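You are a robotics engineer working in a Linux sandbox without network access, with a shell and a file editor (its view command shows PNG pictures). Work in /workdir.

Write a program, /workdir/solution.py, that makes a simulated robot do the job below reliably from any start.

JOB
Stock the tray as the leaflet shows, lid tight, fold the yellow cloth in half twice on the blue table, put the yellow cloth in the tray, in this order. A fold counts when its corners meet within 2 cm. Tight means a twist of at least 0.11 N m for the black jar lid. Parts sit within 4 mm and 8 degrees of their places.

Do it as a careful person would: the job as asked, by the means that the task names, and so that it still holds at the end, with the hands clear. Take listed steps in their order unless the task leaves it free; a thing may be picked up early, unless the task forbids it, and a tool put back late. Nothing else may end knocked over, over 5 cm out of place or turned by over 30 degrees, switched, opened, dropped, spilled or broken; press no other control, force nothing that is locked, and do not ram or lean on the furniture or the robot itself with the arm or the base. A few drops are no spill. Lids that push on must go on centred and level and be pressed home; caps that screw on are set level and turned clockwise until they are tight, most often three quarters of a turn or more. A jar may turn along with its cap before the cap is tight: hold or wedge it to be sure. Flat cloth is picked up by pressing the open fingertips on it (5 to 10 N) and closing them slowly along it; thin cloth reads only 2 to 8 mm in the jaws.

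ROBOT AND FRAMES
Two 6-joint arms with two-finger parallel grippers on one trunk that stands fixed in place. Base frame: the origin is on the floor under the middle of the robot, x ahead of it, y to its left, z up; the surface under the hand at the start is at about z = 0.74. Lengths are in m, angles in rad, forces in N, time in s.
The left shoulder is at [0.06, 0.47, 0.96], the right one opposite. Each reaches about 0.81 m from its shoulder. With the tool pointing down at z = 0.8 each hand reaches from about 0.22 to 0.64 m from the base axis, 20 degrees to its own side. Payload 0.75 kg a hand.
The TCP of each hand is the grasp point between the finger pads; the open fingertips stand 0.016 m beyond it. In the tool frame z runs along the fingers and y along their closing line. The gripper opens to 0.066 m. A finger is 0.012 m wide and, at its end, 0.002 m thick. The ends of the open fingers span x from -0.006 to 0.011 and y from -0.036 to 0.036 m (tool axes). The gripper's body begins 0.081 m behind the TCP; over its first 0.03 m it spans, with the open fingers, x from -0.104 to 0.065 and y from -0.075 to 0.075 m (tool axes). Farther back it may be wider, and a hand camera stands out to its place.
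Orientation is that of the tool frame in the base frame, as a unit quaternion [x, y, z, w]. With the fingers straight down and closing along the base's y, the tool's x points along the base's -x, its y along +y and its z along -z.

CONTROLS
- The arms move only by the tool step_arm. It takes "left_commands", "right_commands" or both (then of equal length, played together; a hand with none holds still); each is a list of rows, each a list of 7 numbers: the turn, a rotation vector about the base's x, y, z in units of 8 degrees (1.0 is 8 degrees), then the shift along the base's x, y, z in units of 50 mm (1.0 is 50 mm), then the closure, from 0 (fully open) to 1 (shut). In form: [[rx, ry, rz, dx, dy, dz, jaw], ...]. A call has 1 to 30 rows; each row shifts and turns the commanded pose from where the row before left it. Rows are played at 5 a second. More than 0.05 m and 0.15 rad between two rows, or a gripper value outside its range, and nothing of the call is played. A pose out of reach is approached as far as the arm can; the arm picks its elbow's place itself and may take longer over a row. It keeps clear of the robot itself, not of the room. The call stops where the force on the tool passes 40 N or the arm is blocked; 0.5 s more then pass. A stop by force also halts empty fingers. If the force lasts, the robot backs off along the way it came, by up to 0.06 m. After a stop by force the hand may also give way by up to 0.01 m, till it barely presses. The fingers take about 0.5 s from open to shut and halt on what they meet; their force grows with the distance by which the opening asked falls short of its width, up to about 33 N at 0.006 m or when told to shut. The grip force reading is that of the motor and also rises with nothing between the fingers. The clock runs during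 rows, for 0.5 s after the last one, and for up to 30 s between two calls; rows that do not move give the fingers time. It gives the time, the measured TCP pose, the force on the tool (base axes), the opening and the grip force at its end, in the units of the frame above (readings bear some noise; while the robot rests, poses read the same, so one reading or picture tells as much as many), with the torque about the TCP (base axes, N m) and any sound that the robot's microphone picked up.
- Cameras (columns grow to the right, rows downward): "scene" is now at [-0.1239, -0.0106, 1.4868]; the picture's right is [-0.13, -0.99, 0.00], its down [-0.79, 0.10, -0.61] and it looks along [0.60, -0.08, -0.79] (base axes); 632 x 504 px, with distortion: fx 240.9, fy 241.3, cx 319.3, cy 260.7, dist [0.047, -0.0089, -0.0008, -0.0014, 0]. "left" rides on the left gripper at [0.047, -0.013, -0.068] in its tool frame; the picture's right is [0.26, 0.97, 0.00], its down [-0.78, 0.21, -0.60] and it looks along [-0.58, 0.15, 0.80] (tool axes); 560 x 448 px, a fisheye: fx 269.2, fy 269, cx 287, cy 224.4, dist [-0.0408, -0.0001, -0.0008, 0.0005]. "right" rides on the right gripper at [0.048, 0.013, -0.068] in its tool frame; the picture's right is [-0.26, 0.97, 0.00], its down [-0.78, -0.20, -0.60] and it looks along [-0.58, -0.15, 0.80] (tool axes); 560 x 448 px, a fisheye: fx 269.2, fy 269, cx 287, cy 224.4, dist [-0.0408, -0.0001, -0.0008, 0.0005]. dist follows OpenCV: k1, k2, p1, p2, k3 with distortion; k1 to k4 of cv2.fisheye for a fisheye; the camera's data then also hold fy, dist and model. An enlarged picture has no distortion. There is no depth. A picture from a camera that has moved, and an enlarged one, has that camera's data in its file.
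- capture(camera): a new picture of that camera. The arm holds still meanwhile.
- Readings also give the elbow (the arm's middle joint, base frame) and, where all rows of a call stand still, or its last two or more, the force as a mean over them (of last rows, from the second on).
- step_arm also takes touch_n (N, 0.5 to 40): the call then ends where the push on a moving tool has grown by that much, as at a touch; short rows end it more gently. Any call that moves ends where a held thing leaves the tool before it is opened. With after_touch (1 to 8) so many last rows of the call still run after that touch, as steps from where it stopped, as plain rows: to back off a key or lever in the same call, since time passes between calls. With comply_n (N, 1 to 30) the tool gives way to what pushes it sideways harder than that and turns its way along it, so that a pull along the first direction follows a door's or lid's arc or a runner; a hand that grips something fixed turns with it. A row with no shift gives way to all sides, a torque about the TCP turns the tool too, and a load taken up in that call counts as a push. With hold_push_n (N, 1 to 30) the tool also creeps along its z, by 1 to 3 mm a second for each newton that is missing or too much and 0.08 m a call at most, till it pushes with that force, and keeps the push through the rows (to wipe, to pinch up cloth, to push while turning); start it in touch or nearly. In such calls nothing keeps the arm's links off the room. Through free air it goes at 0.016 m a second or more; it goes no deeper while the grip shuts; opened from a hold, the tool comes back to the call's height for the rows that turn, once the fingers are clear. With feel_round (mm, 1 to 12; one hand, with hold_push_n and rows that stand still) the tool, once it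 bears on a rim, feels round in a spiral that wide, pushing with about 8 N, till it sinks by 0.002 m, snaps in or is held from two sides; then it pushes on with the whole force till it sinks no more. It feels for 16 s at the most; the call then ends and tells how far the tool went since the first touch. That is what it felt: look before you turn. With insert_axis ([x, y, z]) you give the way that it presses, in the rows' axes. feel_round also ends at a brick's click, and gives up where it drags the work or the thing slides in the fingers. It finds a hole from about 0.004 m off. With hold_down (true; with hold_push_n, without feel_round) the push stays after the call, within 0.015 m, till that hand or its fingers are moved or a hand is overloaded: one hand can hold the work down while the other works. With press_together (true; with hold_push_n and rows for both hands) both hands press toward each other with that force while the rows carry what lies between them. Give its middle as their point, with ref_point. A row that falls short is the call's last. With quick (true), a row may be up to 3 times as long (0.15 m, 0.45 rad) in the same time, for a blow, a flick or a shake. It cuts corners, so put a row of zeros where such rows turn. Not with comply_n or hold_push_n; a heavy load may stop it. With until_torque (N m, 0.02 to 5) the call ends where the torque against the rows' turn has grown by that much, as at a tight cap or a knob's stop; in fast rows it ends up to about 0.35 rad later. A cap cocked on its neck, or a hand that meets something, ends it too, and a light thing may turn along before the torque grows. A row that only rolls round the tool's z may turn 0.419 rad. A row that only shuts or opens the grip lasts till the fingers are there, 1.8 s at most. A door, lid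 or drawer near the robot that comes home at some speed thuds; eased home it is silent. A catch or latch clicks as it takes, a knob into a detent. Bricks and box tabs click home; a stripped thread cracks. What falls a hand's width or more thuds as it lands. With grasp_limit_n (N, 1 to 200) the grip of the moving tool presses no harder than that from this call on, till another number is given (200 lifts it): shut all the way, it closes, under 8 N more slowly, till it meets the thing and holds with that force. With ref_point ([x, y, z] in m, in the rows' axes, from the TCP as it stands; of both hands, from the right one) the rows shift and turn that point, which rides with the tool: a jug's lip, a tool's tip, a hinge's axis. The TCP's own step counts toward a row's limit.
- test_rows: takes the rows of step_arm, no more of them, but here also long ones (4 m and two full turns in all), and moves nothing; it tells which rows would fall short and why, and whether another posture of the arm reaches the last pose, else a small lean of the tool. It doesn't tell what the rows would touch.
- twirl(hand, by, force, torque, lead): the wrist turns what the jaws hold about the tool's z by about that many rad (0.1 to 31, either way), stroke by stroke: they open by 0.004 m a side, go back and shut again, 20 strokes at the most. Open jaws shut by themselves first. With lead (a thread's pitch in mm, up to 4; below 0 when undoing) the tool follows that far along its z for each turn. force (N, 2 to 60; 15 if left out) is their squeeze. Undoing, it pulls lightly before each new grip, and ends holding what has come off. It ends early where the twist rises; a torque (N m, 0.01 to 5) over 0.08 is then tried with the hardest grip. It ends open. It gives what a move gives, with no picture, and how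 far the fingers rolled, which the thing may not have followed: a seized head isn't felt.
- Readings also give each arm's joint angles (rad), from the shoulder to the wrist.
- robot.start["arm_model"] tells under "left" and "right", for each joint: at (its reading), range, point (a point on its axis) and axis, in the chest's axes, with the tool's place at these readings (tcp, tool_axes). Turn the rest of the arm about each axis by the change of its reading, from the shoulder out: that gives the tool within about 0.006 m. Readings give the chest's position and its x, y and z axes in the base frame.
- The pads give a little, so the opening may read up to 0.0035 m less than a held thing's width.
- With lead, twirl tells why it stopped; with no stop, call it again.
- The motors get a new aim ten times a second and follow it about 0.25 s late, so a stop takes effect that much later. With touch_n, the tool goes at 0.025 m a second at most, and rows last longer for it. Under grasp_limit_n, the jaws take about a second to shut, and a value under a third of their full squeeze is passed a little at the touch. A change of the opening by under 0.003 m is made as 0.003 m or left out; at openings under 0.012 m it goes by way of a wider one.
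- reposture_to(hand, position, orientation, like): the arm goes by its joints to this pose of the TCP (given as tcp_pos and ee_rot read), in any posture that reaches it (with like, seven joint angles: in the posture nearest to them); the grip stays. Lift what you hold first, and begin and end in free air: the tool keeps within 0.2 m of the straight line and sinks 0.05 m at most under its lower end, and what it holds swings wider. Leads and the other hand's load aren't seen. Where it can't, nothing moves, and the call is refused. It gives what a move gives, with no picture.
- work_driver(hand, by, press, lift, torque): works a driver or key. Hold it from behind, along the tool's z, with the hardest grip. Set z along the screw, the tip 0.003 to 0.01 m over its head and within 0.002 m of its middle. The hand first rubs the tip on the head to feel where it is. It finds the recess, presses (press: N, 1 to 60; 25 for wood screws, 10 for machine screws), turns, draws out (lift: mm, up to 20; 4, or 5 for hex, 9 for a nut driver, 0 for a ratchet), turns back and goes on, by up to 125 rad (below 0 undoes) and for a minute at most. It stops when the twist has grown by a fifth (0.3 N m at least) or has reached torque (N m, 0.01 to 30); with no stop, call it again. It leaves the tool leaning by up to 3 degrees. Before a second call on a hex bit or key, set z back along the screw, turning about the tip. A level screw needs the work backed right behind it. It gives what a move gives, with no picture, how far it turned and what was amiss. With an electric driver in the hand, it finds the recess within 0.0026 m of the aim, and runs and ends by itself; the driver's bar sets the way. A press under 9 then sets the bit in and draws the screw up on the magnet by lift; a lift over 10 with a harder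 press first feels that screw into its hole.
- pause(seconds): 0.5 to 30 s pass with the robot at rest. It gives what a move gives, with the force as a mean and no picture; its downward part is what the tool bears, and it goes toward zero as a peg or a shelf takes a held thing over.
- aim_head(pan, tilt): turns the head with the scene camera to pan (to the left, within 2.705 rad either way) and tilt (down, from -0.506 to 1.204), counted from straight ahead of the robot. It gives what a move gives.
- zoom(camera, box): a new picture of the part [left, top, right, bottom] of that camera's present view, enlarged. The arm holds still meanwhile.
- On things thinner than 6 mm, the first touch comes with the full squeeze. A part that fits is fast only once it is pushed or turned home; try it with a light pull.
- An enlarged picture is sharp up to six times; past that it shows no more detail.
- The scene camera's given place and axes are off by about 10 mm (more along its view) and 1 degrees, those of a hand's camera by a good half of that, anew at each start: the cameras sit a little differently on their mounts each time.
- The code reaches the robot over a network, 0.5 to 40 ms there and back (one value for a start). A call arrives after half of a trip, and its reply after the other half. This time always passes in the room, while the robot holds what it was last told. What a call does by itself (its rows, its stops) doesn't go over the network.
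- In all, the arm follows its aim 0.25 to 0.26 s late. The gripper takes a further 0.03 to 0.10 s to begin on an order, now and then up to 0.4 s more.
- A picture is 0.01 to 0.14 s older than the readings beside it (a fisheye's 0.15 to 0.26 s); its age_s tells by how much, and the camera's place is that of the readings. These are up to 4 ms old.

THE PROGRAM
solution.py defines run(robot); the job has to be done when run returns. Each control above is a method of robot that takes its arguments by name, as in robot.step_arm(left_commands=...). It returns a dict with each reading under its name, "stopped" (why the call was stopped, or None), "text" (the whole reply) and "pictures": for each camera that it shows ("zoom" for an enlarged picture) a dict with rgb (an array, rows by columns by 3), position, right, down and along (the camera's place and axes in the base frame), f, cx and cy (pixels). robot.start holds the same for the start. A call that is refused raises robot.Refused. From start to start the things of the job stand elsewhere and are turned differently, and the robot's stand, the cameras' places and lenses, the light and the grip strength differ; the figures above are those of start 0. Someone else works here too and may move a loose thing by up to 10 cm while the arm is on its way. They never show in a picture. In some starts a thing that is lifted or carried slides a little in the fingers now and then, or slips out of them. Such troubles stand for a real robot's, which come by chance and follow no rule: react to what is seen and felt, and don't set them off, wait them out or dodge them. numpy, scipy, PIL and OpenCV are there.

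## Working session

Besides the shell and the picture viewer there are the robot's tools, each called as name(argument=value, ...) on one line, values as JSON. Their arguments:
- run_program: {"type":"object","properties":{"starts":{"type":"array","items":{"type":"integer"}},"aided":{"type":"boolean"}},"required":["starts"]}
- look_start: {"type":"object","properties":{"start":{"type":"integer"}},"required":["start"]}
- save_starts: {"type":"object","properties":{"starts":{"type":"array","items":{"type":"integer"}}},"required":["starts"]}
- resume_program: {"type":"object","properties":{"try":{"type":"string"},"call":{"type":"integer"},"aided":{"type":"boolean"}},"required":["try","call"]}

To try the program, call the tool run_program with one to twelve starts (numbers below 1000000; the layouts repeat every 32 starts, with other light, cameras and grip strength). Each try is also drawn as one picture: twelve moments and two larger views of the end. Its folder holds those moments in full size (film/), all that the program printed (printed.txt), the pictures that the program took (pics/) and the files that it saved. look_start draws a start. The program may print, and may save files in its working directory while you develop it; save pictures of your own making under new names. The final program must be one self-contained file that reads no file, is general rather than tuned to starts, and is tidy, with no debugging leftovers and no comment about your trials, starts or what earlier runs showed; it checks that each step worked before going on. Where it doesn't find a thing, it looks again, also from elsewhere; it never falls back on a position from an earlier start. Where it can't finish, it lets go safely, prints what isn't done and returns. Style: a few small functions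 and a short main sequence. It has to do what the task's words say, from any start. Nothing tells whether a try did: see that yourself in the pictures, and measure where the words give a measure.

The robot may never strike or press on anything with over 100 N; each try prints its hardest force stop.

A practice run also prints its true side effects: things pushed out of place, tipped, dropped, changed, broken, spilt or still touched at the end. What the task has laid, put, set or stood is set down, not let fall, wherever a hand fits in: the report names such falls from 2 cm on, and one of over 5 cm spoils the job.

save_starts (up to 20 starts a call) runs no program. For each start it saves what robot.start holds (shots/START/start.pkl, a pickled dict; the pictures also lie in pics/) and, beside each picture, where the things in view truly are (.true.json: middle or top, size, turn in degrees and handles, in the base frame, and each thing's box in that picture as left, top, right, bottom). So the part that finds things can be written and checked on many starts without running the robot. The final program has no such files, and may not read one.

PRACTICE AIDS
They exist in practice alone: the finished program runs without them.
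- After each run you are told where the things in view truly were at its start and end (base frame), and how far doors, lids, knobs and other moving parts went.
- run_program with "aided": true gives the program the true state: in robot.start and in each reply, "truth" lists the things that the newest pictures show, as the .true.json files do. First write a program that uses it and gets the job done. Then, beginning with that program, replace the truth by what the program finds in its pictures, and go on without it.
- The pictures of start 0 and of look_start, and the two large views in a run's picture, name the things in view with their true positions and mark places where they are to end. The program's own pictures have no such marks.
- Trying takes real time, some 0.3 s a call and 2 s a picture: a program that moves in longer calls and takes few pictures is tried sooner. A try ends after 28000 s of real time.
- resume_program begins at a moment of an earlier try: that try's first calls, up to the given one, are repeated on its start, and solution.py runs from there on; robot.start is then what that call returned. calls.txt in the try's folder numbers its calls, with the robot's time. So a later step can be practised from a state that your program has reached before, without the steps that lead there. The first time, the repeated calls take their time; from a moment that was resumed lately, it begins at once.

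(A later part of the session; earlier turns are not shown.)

View /tmp/m.png

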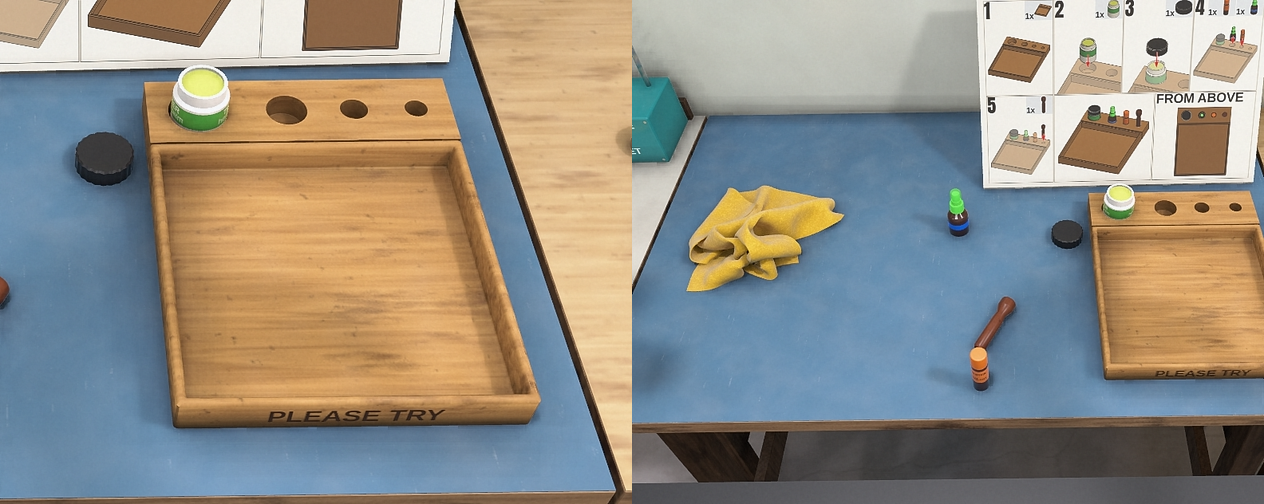

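```bash
cd /workdir; ls; wc -l src/*; cat src/10_geometry.py src/20_view.py src/30_arm.py
```

```text
build.py
dev
exp
mont.py
pics
runs
shots
solution.py
src
start0
tab.py
   94 src/10_geometry.py
  145 src/20_view.py
  257 src/30_arm.py
   80 src/40_tray.py
  144 src/50_parts.py
  206 src/60_bench.py
  237 src/70_stock.py
  103 src/80_cloth.py
  381 src/85_handling.py
   43 src/90_main.py
 1690 total
from collections import namedtuple
from functools import cached_property

import cv2
import numpy as np
from scipy.spatial import ConvexHull, cKDTree
from scipy.spatial.transform import Rotation

TABLE = 0.74  # height of the table top; the arms are calibrated against it
UP = np.array([0.0, 0.0, 1.0])


class Trouble(Exception):
    """A step could not be done."""


# ---------------------------------------------------------------- geometry

def unit(v):
    v = np.asarray(v, float)
    return v / (np.linalg.norm(v, axis=-1, keepdims=True) + 1e-12)


def length(v):
    return np.linalg.norm(v, axis=-1)


def frame(at=(0, 0, 0), turn=(0, 0, 0)):
    """4 x 4 pose from a place and a rotation vector."""
    pose = np.eye(4)
    pose[:3, :3] = cv2.Rodrigues(np.array(turn, float))[0]
    pose[:3, 3] = at
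    return pose


def turn_of(pose):
    return Rotation.from_matrix(pose[:3, :3]).as_rotvec()


def apply(pose, points):
    return np.asarray(points, float) @ pose[:3, :3].T + pose[:3, 3]


def inv(pose):
    return np.linalg.inv(pose)


def shifted(pose, by):
    return frame(by) @ pose


def raised(pose, by):
    return shifted(pose, by * UP)


def nudged(pose, x):
    """The pose shifted by x[:3] and turned about its own origin by x[3:], in base axes."""
    return frame(pose[:3, 3] + x[:3], x[3:]) @ frame(-pose[:3, 3]) @ pose


def gap(start, end):
    """The nudge that takes start to end."""
    return np.r_[end[:3, 3] - start[:3, 3], turn_of(end @ inv(start))]


def tool(at, heading=0.0, lean=0.0):
    """Tool pose whose fingers point down, leaning by `lean` towards `heading` (degrees)."""
    return frame(at, np.radians(heading) * UP) @ frame(turn=(0, np.radians(180 - lean), 0))


def bearing(v):
    return np.degrees(np.arctan2(v[1], v[0]))


def towards(degrees):
    return np.array([np.cos(np.radians(degrees)), np.sin(np.radians(degrees)), 0.0])


def wrapped(degrees):
    return (degrees + 180) % 360 - 180


def solve(residual, x, spread, rounds=3, tolerance=np.inf):
    """Robust Gauss-Newton with a zero-mean prior; gives the solution and its information."""
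    x, spread = np.array(x, float), np.asarray(spread, float)
    for _ in range(rounds):
        r = residual(x)
        slope = np.stack([(residual(x + d) - r) / 1e-4 for d in np.diag(spread * 1e-4)], 1)
        weighted = slope.T / (1 + (r / tolerance) ** 2)
        information = weighted @ slope + np.eye(len(x))
        x -= spread * np.linalg.solve(information, weighted @ r + x / spread)
    return x, information / np.outer(spread, spread)


# ---------------------------------------------------------------- pictures

COLOURS = {"table": (90, 130, 165), "white": (190, 203, 198), "balm": (220, 240, 125), "green": (67, 135, 93),
           "lime": (95, 215, 102), "brown": (56, 53, 55), "label": (38, 87, 170), "orange": (190, 114, 67),
           "wood": (92, 61, 48), "black": (51, 55, 58), "cloth": (205, 180, 75)}


def stated_pose(picture):
    pose = frame(picture["position"])
    axes = np.array([picture["right"], picture["down"], picture["along"]]).T
    pose[:3, :3] = Rotation.from_matrix(axes).as_matrix()
    return pose


class View:
    """A picture together with the corrected pose of its camera."""

    def __init__(self, picture, correction, hand=None, width=0.0):
        self.picture, self.hand, self.width = picture, hand, width
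        self.rgb = np.asarray(picture["rgb"], np.float32)
        self.smooth = blur(self.rgb, 0.9)
        self.pose = correction @ stated_pose(picture)
        self.eye, self.maps = self.pose[:3, 3], {}

    @cached_property
    def plain(self):
        """The picture in a standard light, going by the colour that the blue table shows."""
        pixels = self.project(plane_grid((0.3, -0.4), (0.7, 0.45), 0.005, TABLE))
        rgb = sample(self.smooth, pixels)[self.contains(pixels)]
        blueness = rgb[:, 2] / (rgb[:, 0] + 10)
        table = rgb[blueness > max(0.85 * np.percentile(np.r_[blueness, 0], 90), 1)]
        return np.float32(self.smooth * COLOURS["table"] / np.median(table, 0)) if len(table) > 30 else self.smooth

    def likeness(self, name):
        """How much each pixel looks like a colour, from 0 to 1."""
        if name not in self.maps:
            have, want = self.plain + 15, np.add(COLOURS[name], 15)
            tint = length(have / have.sum(-1, keepdims=True) - want / want.sum())
            shade = np.log(have.sum(-1) / want.sum())
            self.maps[name] = np.float32(np.exp(-(tint / 0.08) ** 2 - (shade / 0.8) ** 2))
        return self.maps[name]

    def project(self, points):
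        p = self.picture
        x, y, z = np.moveaxis((np.asarray(points, float) - self.eye) @ self.pose[:3, :3], -1, 0)
        k = p.get("dist")
        if p.get("model") == "fisheye":
            r = np.hypot(x, y) + 1e-12
            angle = np.arctan2(r, z)
            scale = angle * np.polyval([k[3], k[2], k[1], k[0], 1], angle ** 2) / r
            a, b = x * scale, y * scale
        else:
            a, b = x / np.maximum(z, 1e-3), y / np.maximum(z, 1e-3)
            if k is not None:
                r2 = np.minimum(a * a + b * b, 3.0)
                scale = np.polyval([k[4], k[1], k[0], 1], r2)
                a, b = (a * scale + 2 * k[2] * a * b + k[3] * (r2 + 2 * a * a),
                        b * scale + 2 * k[3] * a * b + k[2] * (r2 + 2 * b * b))
        return np.stack([p["cx"] + p["f"] * a, p["cy"] + p.get("fy", p["f"]) * b], -1)

    def contains(self, pixels):
        size = np.array(self.rgb.shape[1::-1])
        inside = np.all((pixels > 2) & (pixels < size - 3), axis=-1)
        if self.picture.get("model") == "fisheye":
            inside &= length(pixels - size / 2) < 0.49 * size[0]
        return inside

    def hidden(self, points):
        """Which of these points lie behind the fingers of the hand that goes with this view."""
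        if self.hand is None:
            return np.zeros(np.shape(points)[:-1], bool)
        points, eye = apply(inv(self.hand), points), apply(inv(self.hand), self.eye)
        ray = unit(points - eye)[..., None, :]
        near = np.maximum(-ray @ eye - 0.075, 0.03)
        steps = np.minimum(near + np.arange(0, 0.11, 0.004), length(points - eye)[..., None])
        return hand_distance(eye + ray * steps[..., None], self.width).min(-1) < 0.0015


def sample(image, pixels):
    """Bilinear values of an image at an array of pixel positions."""
    count = pixels[..., 0].size
    flat = np.zeros((-count % 1024 + count, 2), np.float32)
    flat[:count] = pixels.reshape(-1, 2)
    values = cv2.remap(image, flat.reshape(-1, 1024, 2), None, cv2.INTER_LINEAR, borderMode=cv2.BORDER_REPLICATE)
    return values.reshape(len(flat), -1)[:count].reshape(pixels.shape[:-1] + image.shape[2:])


def blur(image, sigma):
    return cv2.GaussianBlur(np.asarray(image, np.float32), (0, 0), sigma)


def largest(mask):
    """The largest patch of a mask, without specks and threads."""
    count, labels, stats, _ = cv2.connectedComponentsWithStats(cv2.morphologyEx(np.uint8(mask), cv2.MORPH_OPEN, np.ones((3, 3))))
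    return np.uint8(labels == 1 + stats[1:, cv2.CC_STAT_AREA].argmax() if count > 1 else labels)


def plane_grid(low, high, step, z):
    xs, ys = (np.arange(a, b, step) for a, b in zip(low, high))
    return np.stack(np.meshgrid(xs, ys, [z], indexing="ij"), -1)[:, :, 0]


def edge_pixels(view, edges, pose):
    """Picture positions and inward normals of a shape's edge points."""
    points, along, inward = edges[:3]
    at, ahead, inside = (view.project(apply(pose, points + 1e-4 * d)) for d in (0, along, inward))
    normal = unit((ahead - at)[:, ::-1] * [1, -1])
    return at, normal * np.sign(((inside - at) * normal).sum(1))[:, None]


def find_edges(view, shape, pose, reach):
    """For each edge point of the shape, the best matching picture edge within `reach` pixels."""
    edges = shape.edges(apply(inv(pose), view.eye), reach)
    at, normal = edge_pixels(view, edges, pose)
    steps = np.arange(-reach - 1, reach + 1.01, 0.5)
    strength = shape.contrast(sample(view.smooth, at[:, None] + steps[:, None] * normal[:, None]), edges, reach)
    steps = steps[1:-1]
    best = (strength * np.exp(-0.3 * (steps / reach) ** 2)).argmax(1)
    inner = np.clip(best, 1, len(steps) - 2)
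    before, peak, after = (strength[np.arange(len(at)), inner + d] for d in (-1, 0, 1))
    offset = steps[inner] + 0.5 * np.clip((after - before) / np.maximum(2 * (2 * peak - before - after), 1e-3), -1, 1)
    seen = view.contains(at) & ~view.hidden(apply(pose, edges[0]))
    found = seen & (best == inner) & (peak > 4)
    targets = at + (offset - edges[3])[:, None] * normal
    return edges[0][found], targets[found], normal[found], seen.sum()


def fit_shape(views, shape, place, spread, x=None, reaches=(8, 5, 3, 2)):
    """Fit x so that the shape at the poses place(x), one for each view, lies on the pictures' edges.

    Gives x and, for each view, the share of the shape's visible edges that match.
    """
    x = np.zeros(len(spread)) if x is None else x
    for reach in reaches:
        matches = [find_edges(view, shape, pose, reach) for view, pose in zip(views, place(x))]

        def misses(x):
            return [((view.project(apply(pose, points)) - targets) * normals).sum(1)
                    for view, pose, (points, targets, normals, _) in zip(views, place(x), matches)]

        noise = max(1.0, reach / 2)
        x = solve(lambda x: np.concatenate(misses(x)) / noise, x, spread, 3, 0.5)[0]
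    return x, np.array([(np.abs(miss) < 1.2).sum() / max(match[3], 30) for miss, match in zip(misses(x), matches)])


# ---------------------------------------------------------------- arms

OPEN = 0.066
WRIST, REACH = (0, 0, -0.2), 0.594  # the wrist in tool axes, and how far from the shoulder it may go
PINCH = np.array([0.002, 0, 0.01])  # where in tool axes the fingers take hold
BODY = np.array([(-0.12, 0, -0.081), (0.068, 0, -0.058), (0, 0.078, -0.08), (0, -0.078, -0.08)])  # its corners
JOINTS = [0, 1, 3, 4, 5, 6]
SLACK = np.array([1.5, 13, 5, 2, 2.5, 1.5]) * 1e-3  # how far friction lets each joint trail its aim (rad)
STIFFNESS = np.array([60, 265, 227, 10, 37, 10])  # of each joint (N m/rad)
# spread of an arm's errors: joint zeros, place and turn of its base, place and turn of its camera
ARM_SPREAD = np.r_[0.03, 0.02, 0.02, 0.08, 0.04, 0.05, [0.004] * 3, [0.01] * 3, [0.006] * 3, [0.008] * 3]


def closure_for(width):
    return float(np.clip(1 - width / OPEN, 0, 1))


def hand_distance(points, width):
    """Rough distance of points (tool axes) from a gripper that is open by `width`."""
    x, y, z = np.moveaxis(points, -1, 0)
    y, back = np.abs(y), 0.016 - z
    out = y - width / 2

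    def box(x0, x1, half, z0, z1):
        return np.max([x0 - x, x - x1, y - half, z0 - z, z - z1], 0)

    fingers = np.max([-back, back - 0.1, -out, 0.9 * (out - np.minimum(0.003 + 0.48 * back, 0.04)),
                      -x - 0.006 - 0.2 * back, 0.9 * (x - np.minimum(0.007 + 0.45 * back, 0.035))], 0)
    return np.min([fingers, box(-0.035, 0.04, 0.078, -0.25, -0.08), box(0.035, 0.068, 0.028, -0.1, -0.058),
                   box(-0.12, 0, 0.026, -0.15, -0.081)], 0)


class Arm:
    """One arm: its calibrated kinematics and its moves. All poses are true poses, not readings."""

    def __init__(self, robot, side):
        self.robot, self.side = robot, side
        model = robot.start["arm_model"][side]
        chest = np.array(robot.start["chest position"])
        self.zero = np.array(model["at"])[JOINTS]
        self.pivots = np.array(model["point"])[JOINTS] + chest
        self.axes = unit(np.array(model["axis"])[JOINTS])
        self.home = frame(model["tcp"] + chest, Rotation.from_matrix(np.array(model["tool_axes"]).T).as_rotvec())
        self.shoulder = self.pivots[1]
        self.sign = np.sign(self.shoulder[1])
        self.limits = np.array(model["range"])[JOINTS] + [0.04, -0.04]
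        self.limits[2, 0] = 0.6  # never quite stretched out
        self.error = np.zeros(len(ARM_SPREAD))
        self.camera = inv(self.read_pose(robot.start)) @ stated_pose(robot.start["pictures"][side])
        self.reply, self.closure, self.drive = robot.start, 0.0, np.zeros(6)

    def read_pose(self, reply):
        return frame(reply[self.side + "_tcp_pos"], Rotation.from_quat(reply[self.side + "_ee_rot"]).as_rotvec())

    def chain(self, q):
        """Nominal tool pose and Jacobian at the joint angles q."""
        pose, pivots, axes = np.eye(4), [], []
        for pivot, axis, angle in zip(self.pivots, self.axes, q - self.zero):
            pivots.append(apply(pose, pivot))
            axes.append(pose[:3, :3] @ axis)
            link = frame(turn=axis * angle)
            link[:3, 3] = pivot - link[:3, :3] @ pivot
            pose = pose @ link
        pose = pose @ self.home
        return pose, np.vstack([np.cross(axes, pose[:3, 3] - np.array(pivots)).T, np.transpose(axes)])

    def base(self, error):
        return frame(self.shoulder + error[6:9], error[9:12]) @ frame(-self.shoulder)

    def correction(self, q, error):
        """What turns a pose read at the joint angles q into the true one."""
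        return self.base(error) @ self.chain(q + error[:6])[0] @ inv(self.chain(q)[0])

    def camera_correction(self, q, error):
        read = self.chain(q)[0]
        mount = nudged(self.camera, error[12:]) @ inv(self.camera)
        return self.correction(q, error) @ read @ mount @ inv(read)

    @property
    def q(self):
        return np.array(self.reply[self.side + "_joint angles"])[JOINTS]

    @property
    def pose(self):
        return self.correction(self.q, self.error) @ self.read_pose(self.reply)

    @property
    def width(self):
        return self.reply[self.side + "_grip_width"]

    @property
    def force(self):
        return np.array(self.reply[self.side + "_ft_force"])

    def pose_at(self, q):
        return self.base(self.error) @ self.chain(q + self.error[:6])[0]

    def joints_for(self, pose, q=None):
        """Joint readings at which the tool has this pose, searched from q, and whether it gets there."""
        pose = inv(self.base(self.error)) @ pose
        if q is None:
            wrist, sense = apply(pose, WRIST) - self.shoulder, self.axes[0, 2]
            elbow = 0.2 + 2 * np.arccos(min(length(wrist) / 0.606, 0.99))
            shoulder = 1.47 - elbow / 2 - np.arcsin(wrist[2] / length(wrist))
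            q = np.array([np.radians(bearing(wrist)) * sense, shoulder, elbow, 0, 0, 0])
            q[3:] = Rotation.from_rotvec(turn_of(inv(self.chain(q)[0]) @ pose)).as_euler("ZYZ") * [sense, 1, sense]
        else:
            q = q + self.error[:6]
        for _ in range(20):
            now, jacobian = self.chain(q)
            miss = gap(now, pose)
            if length(miss) < 1e-5:
                break
            step = np.linalg.solve(jacobian.T @ jacobian + 1e-5 * np.eye(6), jacobian.T @ miss)
            q = q + step * min(1, 0.4 / np.abs(step).max())
        return q - self.error[:6], length(miss) < 1e-3

    def stretch(self, pose):
        return length(apply(pose, WRIST) - self.shoulder)

    def strain(self, pose):
        """How awkward this pose is for the arm: 0 at ease, infinite out of reach."""
        if not 0.22 < self.stretch(pose) < REACH:
            return np.inf
        q, found = self.joints_for(pose)
        if not found or q[4] < 0.25 or np.any(q < self.limits[:, 0]) or np.any(q > self.limits[:, 1]):
            return np.inf
        return max(self.stretch(pose) - 0.55, 0) * 25 + max(0.6 - q[4], 0) * 3 + (q[3] / 2) ** 2 + (q[5] / 2.5) ** 2

    def within_reach(self, pose):
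        out = apply(pose, WRIST) - self.shoulder
        level = length(out[:2])
        return shifted(pose, -np.r_[out[:2], 0] / level * max(level - np.sqrt((REACH - 0.002) ** 2 - out[2] ** 2), 0))

    def swing(self, start, end):
        """Poses on the way from start to end when the joints turn evenly."""
        a, b = self.joints_for(start, self.q)[0], self.joints_for(end)[0]
        way = gap(start, end)
        count = int(max(length(way[:3]) / 0.04, np.abs(b - a).max() / 0.13, length(way[3:]) / 0.13)) + 1
        return [self.pose_at(a + (b - a) * k / count) for k in range(count + 1)]

    def aim(self, q):
        """The commanded pose that holds the joints at q against sag and friction."""
        sag = np.array([0, -0.012 - 0.016 * np.sin(q[1] + 0.2), -0.01, 0, 0.002, 0])
        return self.chain(q + sag + SLACK * self.drive)[0]

    def rows(self, poses, counts):
        """Rows that take the tool through these poses, with so many rows for each."""
        true, q, rows = self.pose, self.joints_for(self.pose, self.q)[0], []
        aim = self.aim(q)
        for pose, count in zip(poses, counts):
            for k in range(1, count + 1):
                before, q = q, self.joints_for(nudged(true, gap(true, pose) * k / count), q)[0]
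                self.drive = np.where(np.abs(q - before) > 0.001, np.sign(q - before), self.drive)
                step, aim = gap(aim, self.aim(q)), self.aim(q)
                parts = int(max(length(step[:3]) / 0.049, length(step[3:]) / 0.145)) + 1
                rows += [np.r_[step[3:] / np.radians(8), step[:3] / 0.05] / parts] * parts
            true = pose
        return [[*map(float, row), self.closure] for row in rows]

    def counts(self, poses, speed):
        """How many rows each leg through the poses takes at this speed."""
        ways = [gap(start, end) for start, end in zip([self.pose, *poses], poses)]
        return [int(max(length(way[:3]) * 5, length(way[3:]) * 1.6) / speed) + 1 for way in ways]

    def play(self, rows, **options):
        return play_both({self: rows}, **options)

    def rest(self, count=1):
        return [[0.0] * 6 + [self.closure]] * count

    def move(self, *poses, speed=0.2, **options):
        """Go through the poses in straight lines; gives why the move was stopped, if it was."""
        stopped = self.play(self.rows(poses, self.counts(poses, speed)), **options)
        trace("move", self.side, np.round(poses[-1][:3, 3], 4), np.round(gap(poses[-1], self.pose) * ([1e3] * 3 + [57] * 3), 1), self.force, self.width, stopped or "")  #DEV
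        return stopped

    def lower(self, pose):
        """Go down to the pose in shrinking steps that correct sideways; gives whether nothing halted the hand."""
        stalls = 0
        while (height := self.pose[2, 3] - pose[2, 3]) > 0.0012 and stalls < 3:
            down, push = min(height, max(height / 2, 0.004), 0.015), self.force[2]
            stopped = self.move(raised(pose, height - down), speed=0.08)
            stalled = self.pose[2, 3] - pose[2, 3] > height - 0.3 * down
            stalls = 3 if stopped or stalled and self.force[2] > max(push, 0) + 10 else (stalls + 1) * stalled
        return height < 0.004

    def rise(self, height):
        """Come up off what the hand bears on: at first the arm only unbends."""
        start, back = self.pose, unit(self.give(UP))
        for _ in range(4):
            if self.pose[2, 3] < start[2, 3] + 0.001:
                self.move(shifted(self.pose, 0.009 * back), speed=0.1)
        self.move(raised(start, height), speed=0.1)

    def way(self, direction):
        """A true direction in the axes of the rows."""
        q = self.joints_for(shifted(self.pose, 0.005 * direction), self.q)[0]
        return unit(gap(self.chain(self.joints_for(self.pose, self.q)[0])[0], self.chain(q)[0])[:3])

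    def give(self, force):
        """How far beyond a thing the tool must be aimed to push on it with this force."""
        slopes = self.chain(self.q)[1][:3]
        return slopes @ (force @ slopes / STIFFNESS)

    def press(self, force, rows=None, **options):
        """Bear down with this force, at rest or through the rows; being soft, the arm is aimed aslant for it."""
        axis = self.way(-UP) if "feel_round" in options else unit(self.give(-UP))
        stopped = self.play(rows or self.rest(5), hold_push_n=force, insert_axis=axis.tolist(), **options)
        trace("press", self.side, np.round(self.pose[:3, 3], 4), self.force, self.reply[self.side + "_ft_torque"], self.width, (stopped or "")[:70])  #DEV
        self.drive[1] = 1
        return stopped

    def ease(self):
        """Take the push away again, without lifting."""
        for _ in range(4):
            if self.force[2] > 5:
                self.play([[0.0, 0.0, 0.0, *map(float, self.give(UP * min(self.force[2] - 2, 12)) / 0.05), self.closure]])

    def grip(self, width, wait=4, **options):
        self.closure = closure_for(width)
        self.play(self.rest(wait), **options)
        return self.width

    def look(self, box=None):
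        self.play(self.rest())
        q = self.q
        if box is None:
            picture = self.robot.capture(camera=self.side)["pictures"][self.side]
        else:
            picture = self.robot.zoom(camera=self.side, box=box)["pictures"]["zoom"]
        view = View(picture, self.camera_correction(q, self.error), self.pose, self.width)
        view.q = q
        return view


def play_both(rows, **options):
    """Play each arm's rows at once; gives why they were stopped, if they were."""
    most = max(map(len, rows.values()))
    for i in range(0, most, 30):
        reply = next(iter(rows)).robot.step_arm(**options, **{
            arm.side + "_commands": (rows[arm] + arm.rest(most))[i:min(i + 30, most)] for arm in rows})
        for arm in rows:
            arm.reply = reply
        if reply["stopped"]:
            break
    return reply["stopped"]


def together(paths, speed=0.2, **options):
    """Take both hands through their poses at once; `paths` gives equally many for each arm."""
    counts = np.max([arm.counts(poses, speed) for arm, poses in paths.items()], 0)
    stopped = play_both({arm: arm.rows(poses, counts) for arm, poses in paths.items()}, **options)
    for arm, poses in paths.items(): trace("move2", arm.side, np.round(poses[-1][:3, 3], 4), np.round(gap(poses[-1], arm.pose) * ([1e3] * 3 + [57] * 3), 1), arm.force, arm.width, stopped or "")  #DEV
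    return stopped
```

```bash
cd /workdir; cat src/60_bench.py src/70_stock.py
```

```text
# ---------------------------------------------------------------- the bench: calibration and map

LEAFLET_UP = np.array([0.55, 0, 1])  # the slope of the leaflet's face
TRUNK = (0.175, 0.835)  # x of the front and z of the top of the deck between the arms


def looking(wrist, target, heading):
    """Tool pose with the wrist at a given place and the hand camera turned to the target."""
    pose = tool(wrist, heading)
    for _ in range(3):
        have, want = pose[:3, :3] @ unit((-0.35, 0, 0.94)), unit(target - apply(pose, (0.047, 0, 0.132)))
        pose = nudged(pose, np.r_[0, 0, 0, np.cross(have, want)])
    return pose @ frame((0, 0, 0.2))


class Bench:
    """The robot at its table: both arms, the head camera and the tray, in one calibrated frame."""

    # wrist places and headings from which each hand camera looks at the tray to calibrate its arm
    SIGHTS = {"right": [((0.23, -0.40, 1.12), 10), ((0.23, -0.16, 1.04), 10), ((0.23, -0.16, 1.04), 90),
                        ((0.50, -0.18, 1.06), 90), ((0.50, -0.18, 1.11), -60), ((0.51, -0.40, 1.06), -30)],
              "left": [((0.30, 0.20, 1.14), 10), ((0.21, -0.05, 1.06), 10), ((0.21, -0.06, 1.02), -95),
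                       ((0.39, 0.02, 1.06), -125), ((0.46, 0.10, 1.06), 10), ((0.48, 0.20, 1.06), -40)]}

    def __init__(self, robot):
        self.robot = robot
        self.left, self.right = self.arms = Arm(robot, "left"), Arm(robot, "right")
        self.head, self.correction, self.tray = None, np.eye(4), None
        self.bounds, self.desk, self.leaflet, self.heap = None, None, None, np.zeros((0, 3))
        self.parts = make_parts()
        self.loose = list(self.parts)

    def park(self, *arms):
        """Take the hands up and aside, out of the head camera's way."""
        for arm in arms or self.arms:
            home = tool((0.3, 0.45 * arm.sign, 1.06))
            if length(gap(arm.pose, home)) > 0.05:
                arm.move(raised(arm.pose, max(TABLE + 0.17 - arm.pose[2, 3], 0)), home, speed=0.24)

    def look(self, centre=None, radius=0.1):
        """A head picture: the whole view, or enlarged to a ball of this radius."""
        if centre is None:
            self.head = self.robot.capture(camera="scene")["pictures"]["scene"]
            return View(self.head, self.correction)
        whole = View(self.head, self.correction)
        size = np.array(whole.rgb.shape[1::-1])
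        depth = (centre - whole.eye) @ whole.pose[:3, 2]
        half = size * np.clip(self.head["f"] * radius / depth / size[1], 1 / 14, 0.49)
        middle = np.clip(whole.project(centre), half, size - half)
        box = [int(round(v)) for v in np.r_[middle - half, middle + half]]
        return View(self.robot.zoom(camera="scene", box=box)["pictures"]["zoom"], self.correction)

    def find_tray(self):
        """Find the tray, and by it the true pose of the head camera over the table."""
        for pan, tilt in ((0.0, 0.88), (-0.35, 0.8), (0.35, 0.95)):
            self.robot.aim_head(pan=pan, tilt=tilt)
            self.tray = Tray(rough_tray(self.look()))
            view = self.look(self.tray.pose[:3, 3], 0.19)
            x, share = fit_shape([view], self.tray, lambda x: [view.pose @ inv(nudged(view.pose, x)) @ self.tray.pose],
                                 [0.03] * 6, reaches=(24, 12, 8, 5, 3, 2))
            trace("head", np.round(x * ([1e3] * 3 + [57] * 3), 1), share)  #DEV
            if share[0] > 0.5:
                self.correction = nudged(view.pose, x) @ inv(view.pose)
                return
        raise Trouble("the tray was not found")

    def track_tray(self):
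        """Follow the tray if it has been moved; gives the picture of it."""
        for attempt in range(2):
            start = rough_tray(self.look()) if attempt else self.tray.pose
            view = self.look(start[:3, 3], 0.19)
            x, share = fit_shape([view], self.tray, lambda x: [nudged(start, np.r_[x[:2], 0, 0, 0, x[2]])],
                                 [0.02, 0.02, 0.05], reaches=(12, 8, 5, 3, 2))
            move = nudged(start, np.r_[x[:2], 0, 0, 0, x[2]]) @ inv(self.tray.pose)
            trace("tray", share, np.round(x * 1000, 1))  #DEV
            if share[0] > 0.45:
                if length(apply(move, self.tray.hole("stick")) - self.tray.hole("stick")) > 0.002:
                    for thing in [self.tray] + [part for part in self.parts if part not in self.loose]:
                        thing.pose = move @ thing.pose
                break
        return view

    def calibrate(self):
        """Fit the arms' errors and the tray's place to hand pictures of the tray."""
        views, first = [], self.tray.pose
        for arm in self.arms:
            for wrist, heading in self.SIGHTS[arm.side]:
                arm.move(looking(wrist, apply(first, (0.03, 0, 0.02)), heading), speed=0.24)
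                views.append((arm, arm.look()))
            self.park(arm)
        self.fit(views)

    def fit(self, views):
        first = self.tray.pose

        def parts(x):
            return {self.left: x[:18], self.right: x[18:36]}, nudged(first, np.r_[x[36:38], 0, 0, 0, x[38]])

        def place(x):
            errors, tray = parts(x)
            return [inv(arm.camera_correction(view.q, errors[arm])) @ tray for arm, view in views]

        x, shares = fit_shape([view for _, view in views], self.tray, place, np.r_[ARM_SPREAD, ARM_SPREAD, 0.02, 0.02, 0.03],
                              reaches=(45, 30, 20, 12, 8, 5, 3, 2))
        errors, self.tray.pose = parts(x)
        self.left.error, self.right.error = errors[self.left], errors[self.right]
        self.correction = self.tray.pose @ inv(first) @ self.correction
        trace("calibrated", np.round(shares, 2), self.tray.pose[:3, 3], np.degrees(turn_of(self.tray.pose)))  #DEV
        for arm in self.arms: trace(arm.side, np.round(np.degrees(arm.error[:6]), 2), np.round(arm.error[6:] * 1000, 1))  #DEV
        if np.median(shares.reshape(2, -1), 1).min() < 0.55:
            raise Trouble("the hand cameras could not make out the tray")

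    def map_table(self):
        """Find the blue table's bounds and the face of the leaflet that stands on it."""
        view, grid = self.look(), plane_grid((0.1, -0.8), (1.1, 0.8), 0.005, TABLE)
        pixels = view.project(grid)
        blue = (sample(view.likeness("table"), pixels) > 0.3) & view.contains(pixels)
        blue = grid[largest(blue) > 0]
        self.bounds = ConvexHull(blue[:, :2]).equations
        along = frame(turn=np.radians(wrapped(4 * cv2.minAreaRect(np.float32(blue[:, :2]))[2]) / 4) * UP)
        self.desk = along @ frame((np.percentile(apply(inv(along), blue)[:, 0], 0.5), 0, TABLE))
        trace("desk", self.desk[:3, 3], np.degrees(turn_of(self.desk)[2]))  #DEV
        view = self.look(apply(self.tray.pose, (0.2, 0.2, 0.05)), 0.25)
        places = plane_grid(*apply(self.tray.pose, [(0.1, 0, 0), (0.3, 0.5, 0)])[:, :2], 0.005, TABLE).reshape(-1, 3)
        white, along = view.likeness("white"), np.linspace(0.01, 0.1, 8)[:, None]
        face = np.r_[along * (0, -2, 0) + 0.006 * LEAFLET_UP, along * LEAFLET_UP + (0, -0.006, 0)]
        beside = np.r_[along * (0, -2, 0) - (0.008, 0, 0), along * LEAFLET_UP + (0, 0.008, 0)]
        best = (-np.inf, None)
        for turn in (frame(turn=np.radians(yaw) * UP) for yaw in range(-12, 13, 2)):
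            on, off = (sample(white, view.project(places[:, None] + apply(turn, p))).mean(1) for p in (face, beside))
            best = max(best, ((on - off).max(), shifted(turn, places[(on - off).argmax()])), key=lambda b: b[0])
        trace("leaflet", best[0], best[1][:3, 3], np.degrees(turn_of(best[1])[2]))  #DEV
        self.leaflet = apply(best[1], [(0, -y, 0) + z * LEAFLET_UP for y in np.linspace(0, 0.42, 29)
                                       for z in np.linspace(0, 0.265, 20)])

    def on_table(self, points, margin=0.0):
        return (np.asarray(points)[..., :2] @ self.bounds[:, :2].T + self.bounds[:, 2]).max(-1) < -margin

    def spot(self, x, y, z=0.0):
        """The place x behind the table's near edge, y to the left of the tray and z over the table."""
        return apply(self.desk, (x, y + apply(inv(self.desk), self.tray.surface(0.02))[:, 1].max(), z))

    def table_places(self, step, margin=0.0):
        """Places on the table that the tray and the leaflet leave free."""
        places = plane_grid((0.15, -0.6), (0.85, 0.7), step, TABLE).reshape(-1, 3)
        places = places[self.on_table(places, margin) & ~self.tray.covers(places, margin)]
        return places[cKDTree(self.leaflet[:, :2]).query(places[:, :2])[0] > 0.012 + margin]

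    def overlook(self):
        """Pictures of the table and the tray, the head's first, each with the places to search in it."""
        self.park()
        tray_view = self.track_tray()
        on_table, on_tray = self.table_places(0.004, 0.004), self.tray.surface(0.004)
        yield self.look(apply(self.tray.pose, (0.05, 0.33, 0.02)), 0.36), on_table
        yield tray_view, on_tray[on_tray[:, 2] < TABLE + 0.01]
        yield tray_view, on_tray[on_tray[:, 2] > TABLE + 0.01]
        for arm, y in ((self.left, 0.4), (self.right, 0.15), (self.left, 0.2)):
            target = apply(self.tray.pose, (0, y, 0))
            self.travel(arm, looking(target + 0.38 * UP + 0.12 * unit(arm.shoulder - target), target,
                                     bearing(target - arm.shoulder)))
            view = arm.look()
            self.park(arm)
            yield view, on_table

    def survey(self, wanted, distrust=False):
        """Map the cloth and the loose parts anew, looking from elsewhere too until the wanted part is found."""
        for i, (view, places) in enumerate(self.overlook()):
            if i == 0:
                grid = plane_grid((0.15, -0.6), (0.85, 0.7), 0.01, TABLE + 0.01)
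                cloth = (sample(view.likeness("cloth"), view.project(grid)) > 0.3) & self.on_table(grid)
                depth = cv2.distanceTransform(largest(cloth & ~self.tray.covers(grid, 0.03)), cv2.DIST_L2, 3)
                self.heap = (grid + np.minimum(0.012 * depth, 0.055)[..., None] * UP)[depth > 0]
            for part in self.loose if i == 0 else [wanted]:
                pose = part.search(view, places)
                part.pose = part.pose if pose is None and (i or part is not wanted) else pose
            if wanted.pose is not None and (i or not distrust):
                return
        if wanted.pose is None:
            raise Trouble(f"the {wanted.name} was not found")

    def obstacles(self, but=None):
        parts = [apply(part.pose, part.surface()[0]) for part in self.parts if part is not but and part.pose is not None]
        return np.concatenate([self.tray.surface(), self.leaflet, self.heap, *parts])

    def travel(self, arm, goal, load=None):
        """Go to the goal over whatever is in the way. `load` is a carried part and its pose in the tool."""
        things = self.obstacles(load and load[0])
        tree = cKDTree(things)
        carried = apply(load[1], load[0].surface(0.01)[0]) if load else np.zeros((1, 3))
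        start, level = arm.pose, max(arm.pose[2, 3], goal[2, 3])
        for lift in np.arange(0, 0.25, 0.02):
            ends = [arm.within_reach(raised(pose, level + lift - pose[2, 3])) for pose in (start, goal)]
            way = arm.swing(*ends)
            if all(clearance(pose, arm.width, things) > 0.015 and tree.query(apply(pose, carried))[0].min() > 0.022
                   and pose[2, 3] > level - 0.02 for pose in way):
                break
        return arm.move(*way, goal, speed=0.24)


def clearance(pose, width, things):
    """How far the hand is from these points, and its body from the table and the robot's trunk."""
    x, _, z = apply(pose, BODY).T
    body = min(z.min() - TABLE, np.maximum(x - TRUNK[0], z - TRUNK[1]).min()) - 0.008
    return min(hand_distance(apply(inv(pose), things), width).min(), body)


# ---------------------------------------------------------------- stocking the tray

DEPTH = 0.02  # of the holes
LID_RESTS = 0.047  # how high on the jar the loose lid rests
PLAY = 0.016  # how much wider than a part the fingers open


def opening(part, play=PLAY):
    return min(2 * part.girth(part.grip) + play, OPEN)


def effort(arm, pose, width, things):
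    """The cost of working at this pose: infinite where the arm cannot get or the hand does not fit."""
    if arm.stretch(pose) > REACH:
        return np.inf
    room = min(clearance(raised(pose, up), width, things) for up in (0, 0.03))
    if room < 0.003:
        return np.inf
    return arm.strain(pose) + 0.1 * arm.strain(arm.within_reach(raised(pose, 0.06))) + 0.01 / min(room, 0.02)


def holds(part, pose):
    """Ways to take the part at this pose: (lean, tool pose) for the fingers round its gripping height."""
    if pose[2, 2] > 0.5:
        ways = [(lean, heading) for lean in (0, 10, 20, 30, 36, 42) for heading in range(0, 360, 15)]
    else:
        ways = [(lean, bearing(pose[:3, 2]) + flip) for lean in (-40, -35, -28, -20, 0, 15, 30, 50) for flip in (0, 180)]
    return [(lean, tool(apply(pose, UP * part.grip), heading, lean) @ frame(-PINCH)) for lean, heading in ways]


def best_placing(arm, part, held, goals, things):
    """The cheapest of the goal poses for a part with this pose in the tool: (cost, tool pose)."""
    poses = [goal @ inv(held) for goal in goals]
    return min(((effort(arm, pose, opening(part, 0.008), things), pose) for pose in poses), key=lambda p: p[0])


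def best_move(bench, arm, part, pose, goals):
    """The cheapest way for an arm to take the part at `pose` to one of the goals: (cost, tool pose to take it)."""
    things, best, placings = bench.obstacles(part), (np.inf, None), {}
    for lean, hand in holds(part, pose):
        cost = effort(arm, hand, opening(part), things) + abs(lean) / 15
        if cost < best[0]:
            key = lean if pose[2, 2] > 0.5 else hand.tobytes()
            if key not in placings:
                placings[key] = best_placing(arm, part, inv(hand) @ pose, goals, things)[0]
            best = min(best, (cost + placings[key], hand), key=lambda b: b[0])
    return best


def spins(pose):
    return [pose @ frame(turn=np.radians(spin) * UP) for spin in range(0, 360, 15)]


def seat(bench, part):
    """The part's pose when it is in its place."""
    if part.name == "lid":
        return frame(bench.tray.hole("jar") + (LID_RESTS - DEPTH) * UP)
    return frame(bench.tray.hole(part.name) - DEPTH * UP)


def resting(part, spot, heading=None):
    stance = part.stance(heading)
    return shifted(stance, spot - apply(stance, UP * part.height / 2) * [1, 1, 0])


def plan(bench, part):
    """Arm, tool pose to take the part, and where to set it down on the way; None if it can go to its seat."""
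    right, seats = bench.right, spins(seat(bench, part))
    cost, hand = best_move(bench, right, part, part.pose, seats)
    best = (cost, right, hand, None)
    spots = bench.table_places(0.02, 0.05)
    room = cKDTree(bench.obstacles(part)[:, :2]).query(spots[:, :2])[0]
    far = np.max([length(spots - arm.shoulder) for arm in bench.arms], 0)
    for tried, spot in enumerate(spots[np.argsort(far - 2 * np.minimum(room, 0.07))[:12]]):
        if best[0] < 6 + 2 * tried:
            break
        upright = resting(part, spot)
        stops = [(best_move(bench, right, part, upright, seats)[0] + 2, upright)]
        for heading in range(-135, 181, 45) if part.pose[2, 2] < 0.5 else ():
            pose = resting(part, spot, heading)
            stops.append((2 + min(best_move(bench, right, part, pose, seats)[0],
                                  best_move(bench, right, part, pose, spins(upright))[0] / 4 + stops[0][0]), pose))
        for later, pose in sorted(stops, key=lambda stop: stop[0]):
            for arm in bench.arms if later < best[0] else ():
                now, hand = best_move(bench, arm, part, part.pose, spins(pose))
                best = min(best, (later + now / 4, arm, hand, pose), key=lambda b: b[0])
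    trace("cost", cost, best[0])  #DEV
    if best[0] == np.inf:
        raise Trouble(f"no hand can get at the {part.name}")
    return best[1:]


def approach(bench, arm, part, hand, width):
    """Bring the hand to this pose at the part, following it by the hand's camera; gives whether it is still there."""
    held, top = inv(hand) @ part.pose, apply(part.pose, part.surface()[0])[:, 2].max()
    arm.closure = closure_for(width)
    bench.travel(arm, arm.within_reach(raised(hand, max(top + 0.04 - hand[2, 3], 0.03))))
    for height in (0.012, 0):
        pose, share = part.refine([arm.look()], part.pose, reach=0.008)
        trace("take", part.name, round(share, 2), np.round(gap(part.pose, pose)[:3] * 1000, 1), np.round(gap(pose @ inv(held), arm.pose) * 1000, 1))  #DEV
        if share < 0.42 or not arm.lower(raised(pose @ inv(held), height)):
            return False
        part.pose = pose
    return True


def take(bench, arm, part, hand):
    """Grip the part; gives its pose in the tool, or None if the hand has missed it."""
    if approach(bench, arm, part, hand, opening(part)):
        held = inv(arm.pose) @ part.pose
        held[1, 3] -= apply(held, UP * part.grip)[1]
        if abs(arm.grip(0, 5) - 2 * part.girth(part.grip) + 0.001) < 0.004:
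            return held
    let_go(arm, part)
    return None


def let_go(arm, part):
    arm.grip(opening(part, 0.01))
    arm.move(raised(arm.pose, 0.02), speed=0.08)
    arm.move(arm.within_reach(raised(arm.pose, 0.05)))


def sight_held(bench, arm, part, held):
    """The part's pose in the tool as the hand's and the head's cameras show it now: it may have slid down."""
    hand = arm.pose
    views = [arm.look(), bench.look(apply(hand @ held, UP * part.height / 2), 0.06)]
    views[1].hand, views[1].width = hand, arm.width
    best = (0.35, held)
    for slide in np.arange(0, 0.03, 0.007):
        if best[0] < 0.6:
            pose, share = part.refine(views, raised(hand @ held, -slide), [0.004, 0.001, 0.004, 0.015, 0.15, 0.015], hand)
            trace("held", part.name, slide, round(share, 2), np.round(gap(held, inv(hand) @ pose) * ([1e3] * 3 + [57] * 3), 1))  #DEV
            best = max(best, (share - 2 * slide, inv(hand) @ pose), key=lambda b: b[0])
    return best[1]


def put(bench, arm, part, held, stop):
    """Carry the part to the stop, or without one to its seat, and lower it there; gives whether it got there."""
    goal = seat(bench, part) if stop is None else stop
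    rim = 0 if stop is not None else 0.004 if part.name == "lid" else DEPTH
    hand = best_placing(arm, part, held, spins(goal), bench.obstacles(part))[1]
    arm.move(raised(arm.pose, 0.02), speed=0.1)
    bench.travel(arm, arm.within_reach(raised(hand, rim + 0.04)), (part, held))
    for _ in range(4):
        arm.lower(raised(hand, rim + 0.022))
        if arm.width < part.girth(part.grip):
            return False
        held = sight_held(bench, arm, part, held)
        hand = min((pose @ inv(held) for pose in spins(goal)), key=lambda pose: length(gap(hand, pose)))
        free = arm.lower(raised(hand, rim + 0.002)) and arm.lower(hand)
        if rim and not free:
            arm.press(4, feel_round=4)
        part.pose = arm.pose @ held
        trace("put", part.name, np.round(gap(hand, arm.pose) * 1000, 1))  #DEV
        if not rim or part.pose[2, 3] - goal[2, 3] < max(rim / 2, 0.004):
            arm.ease()
            return True
        arm.move(raised(hand, rim + 0.03), speed=0.1)
    return False


def seated(bench, part):
    """Whether the head camera shows the part in its place."""
    bench.park()
    bench.track_tray()
    goal = seat(bench, part)
    view = bench.look(apply(goal, UP * part.grip), 0.07)
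    pose, share = part.refine([view], goal, [0.002, 0.002, 0.002, 0.05, 0.05, 1e-3])
    trace("seated", part.name, round(share, 2), np.round(gap(goal, pose) * ([1e3] * 3 + [57] * 3), 1), part.match(view, frame(), goal[None, :3, 3]))  #DEV
    return share > (0.75 if part.name == "lid" else 0.45)


def stock(bench, part):
    """Bring a part to its place, by way of a free spot if the right hand cannot take it there at once."""
    misses = 0
    for _ in range(10):
        bench.survey(part, distrust=misses % 3 == 2)
        arm, hand, stop = plan(bench, part)
        trace("plan", part.name, arm.side, hand[:3, 3], np.round(hand[:3, 2], 2), None if stop is None else (stop[:3, 3], stop[:3, 2]))  #DEV
        held = take(bench, arm, part, hand)
        if held is None:
            misses += 1
            continue
        start = part.pose
        done = put(bench, arm, part, held, stop)
        if not done and arm.width > part.girth(part.grip):
            put(bench, arm, part, held, start)
        let_go(arm, part)
        if done and stop is None and seated(bench, part):
            part.pose = seat(bench, part)
            bench.loose.remove(part)
            return
    raise Trouble(f"the {part.name} could not be brought to its place")


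def stroke(bench, arm, lid):
    """Tool poses of the longest clockwise turn that the hand can give the lid, leaning as little as it can."""
    things, best = bench.obstacles(lid), []
    for lean in (0, 8, 16, 24, 32):
        poses = []
        for heading in range(170, -180, -10):
            pose = tool(apply(lid.pose, UP * lid.grip), heading, lean) @ frame(-PINCH * [0, 0, 1])
            fits = arm.strain(pose) < np.inf and clearance(pose, OPEN, things) > 0.002
            poses = poses + [pose] if fits else []
            best = max(best, poses, key=len)
        if len(best) > 9:
            break
    return best[max(len(best) // 2 - 9, 0):][:19]


def tighten(bench, lid):
    """Turn the lid stroke by stroke, pressing the jar fast in its hole, until the twist has risen enough."""
    arm, turned, idle = bench.right, 0, None
    while turned < 1500:
        poses = stroke(bench, arm, lid)
        turned += 10 * len(poses)
        if take(bench, arm, lid, poses[0]) is None:
            bench.park()
            bench.track_tray()
            lid.pose = seat(bench, lid)
            continue
        force = 6 if idle is None else 22 if turned < 900 else 27
        arm.press(force)
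        axis = frame(lid.pose[:3, 3])
        turns = [axis @ frame(turn=np.radians(-10 * k) * UP) @ inv(axis) @ arm.pose for k in range(1, len(poses))]
        arm.press(force, arm.rows(turns, [1] * len(turns)) + arm.rest(3), until_torque=0.45)
        twist = arm.reply["right_ft_torque"][2]
        trace("twist", turned, len(poses), twist); report('white tester jar', 'black jar lid')  #DEV
        arm.ease()
        let_go(arm, lid)
        idle = min(twist, 0.08) if idle is None else idle
        if turned > 300 and twist - idle > 0.16:
            return
    raise Trouble("the lid did not get tight")
```

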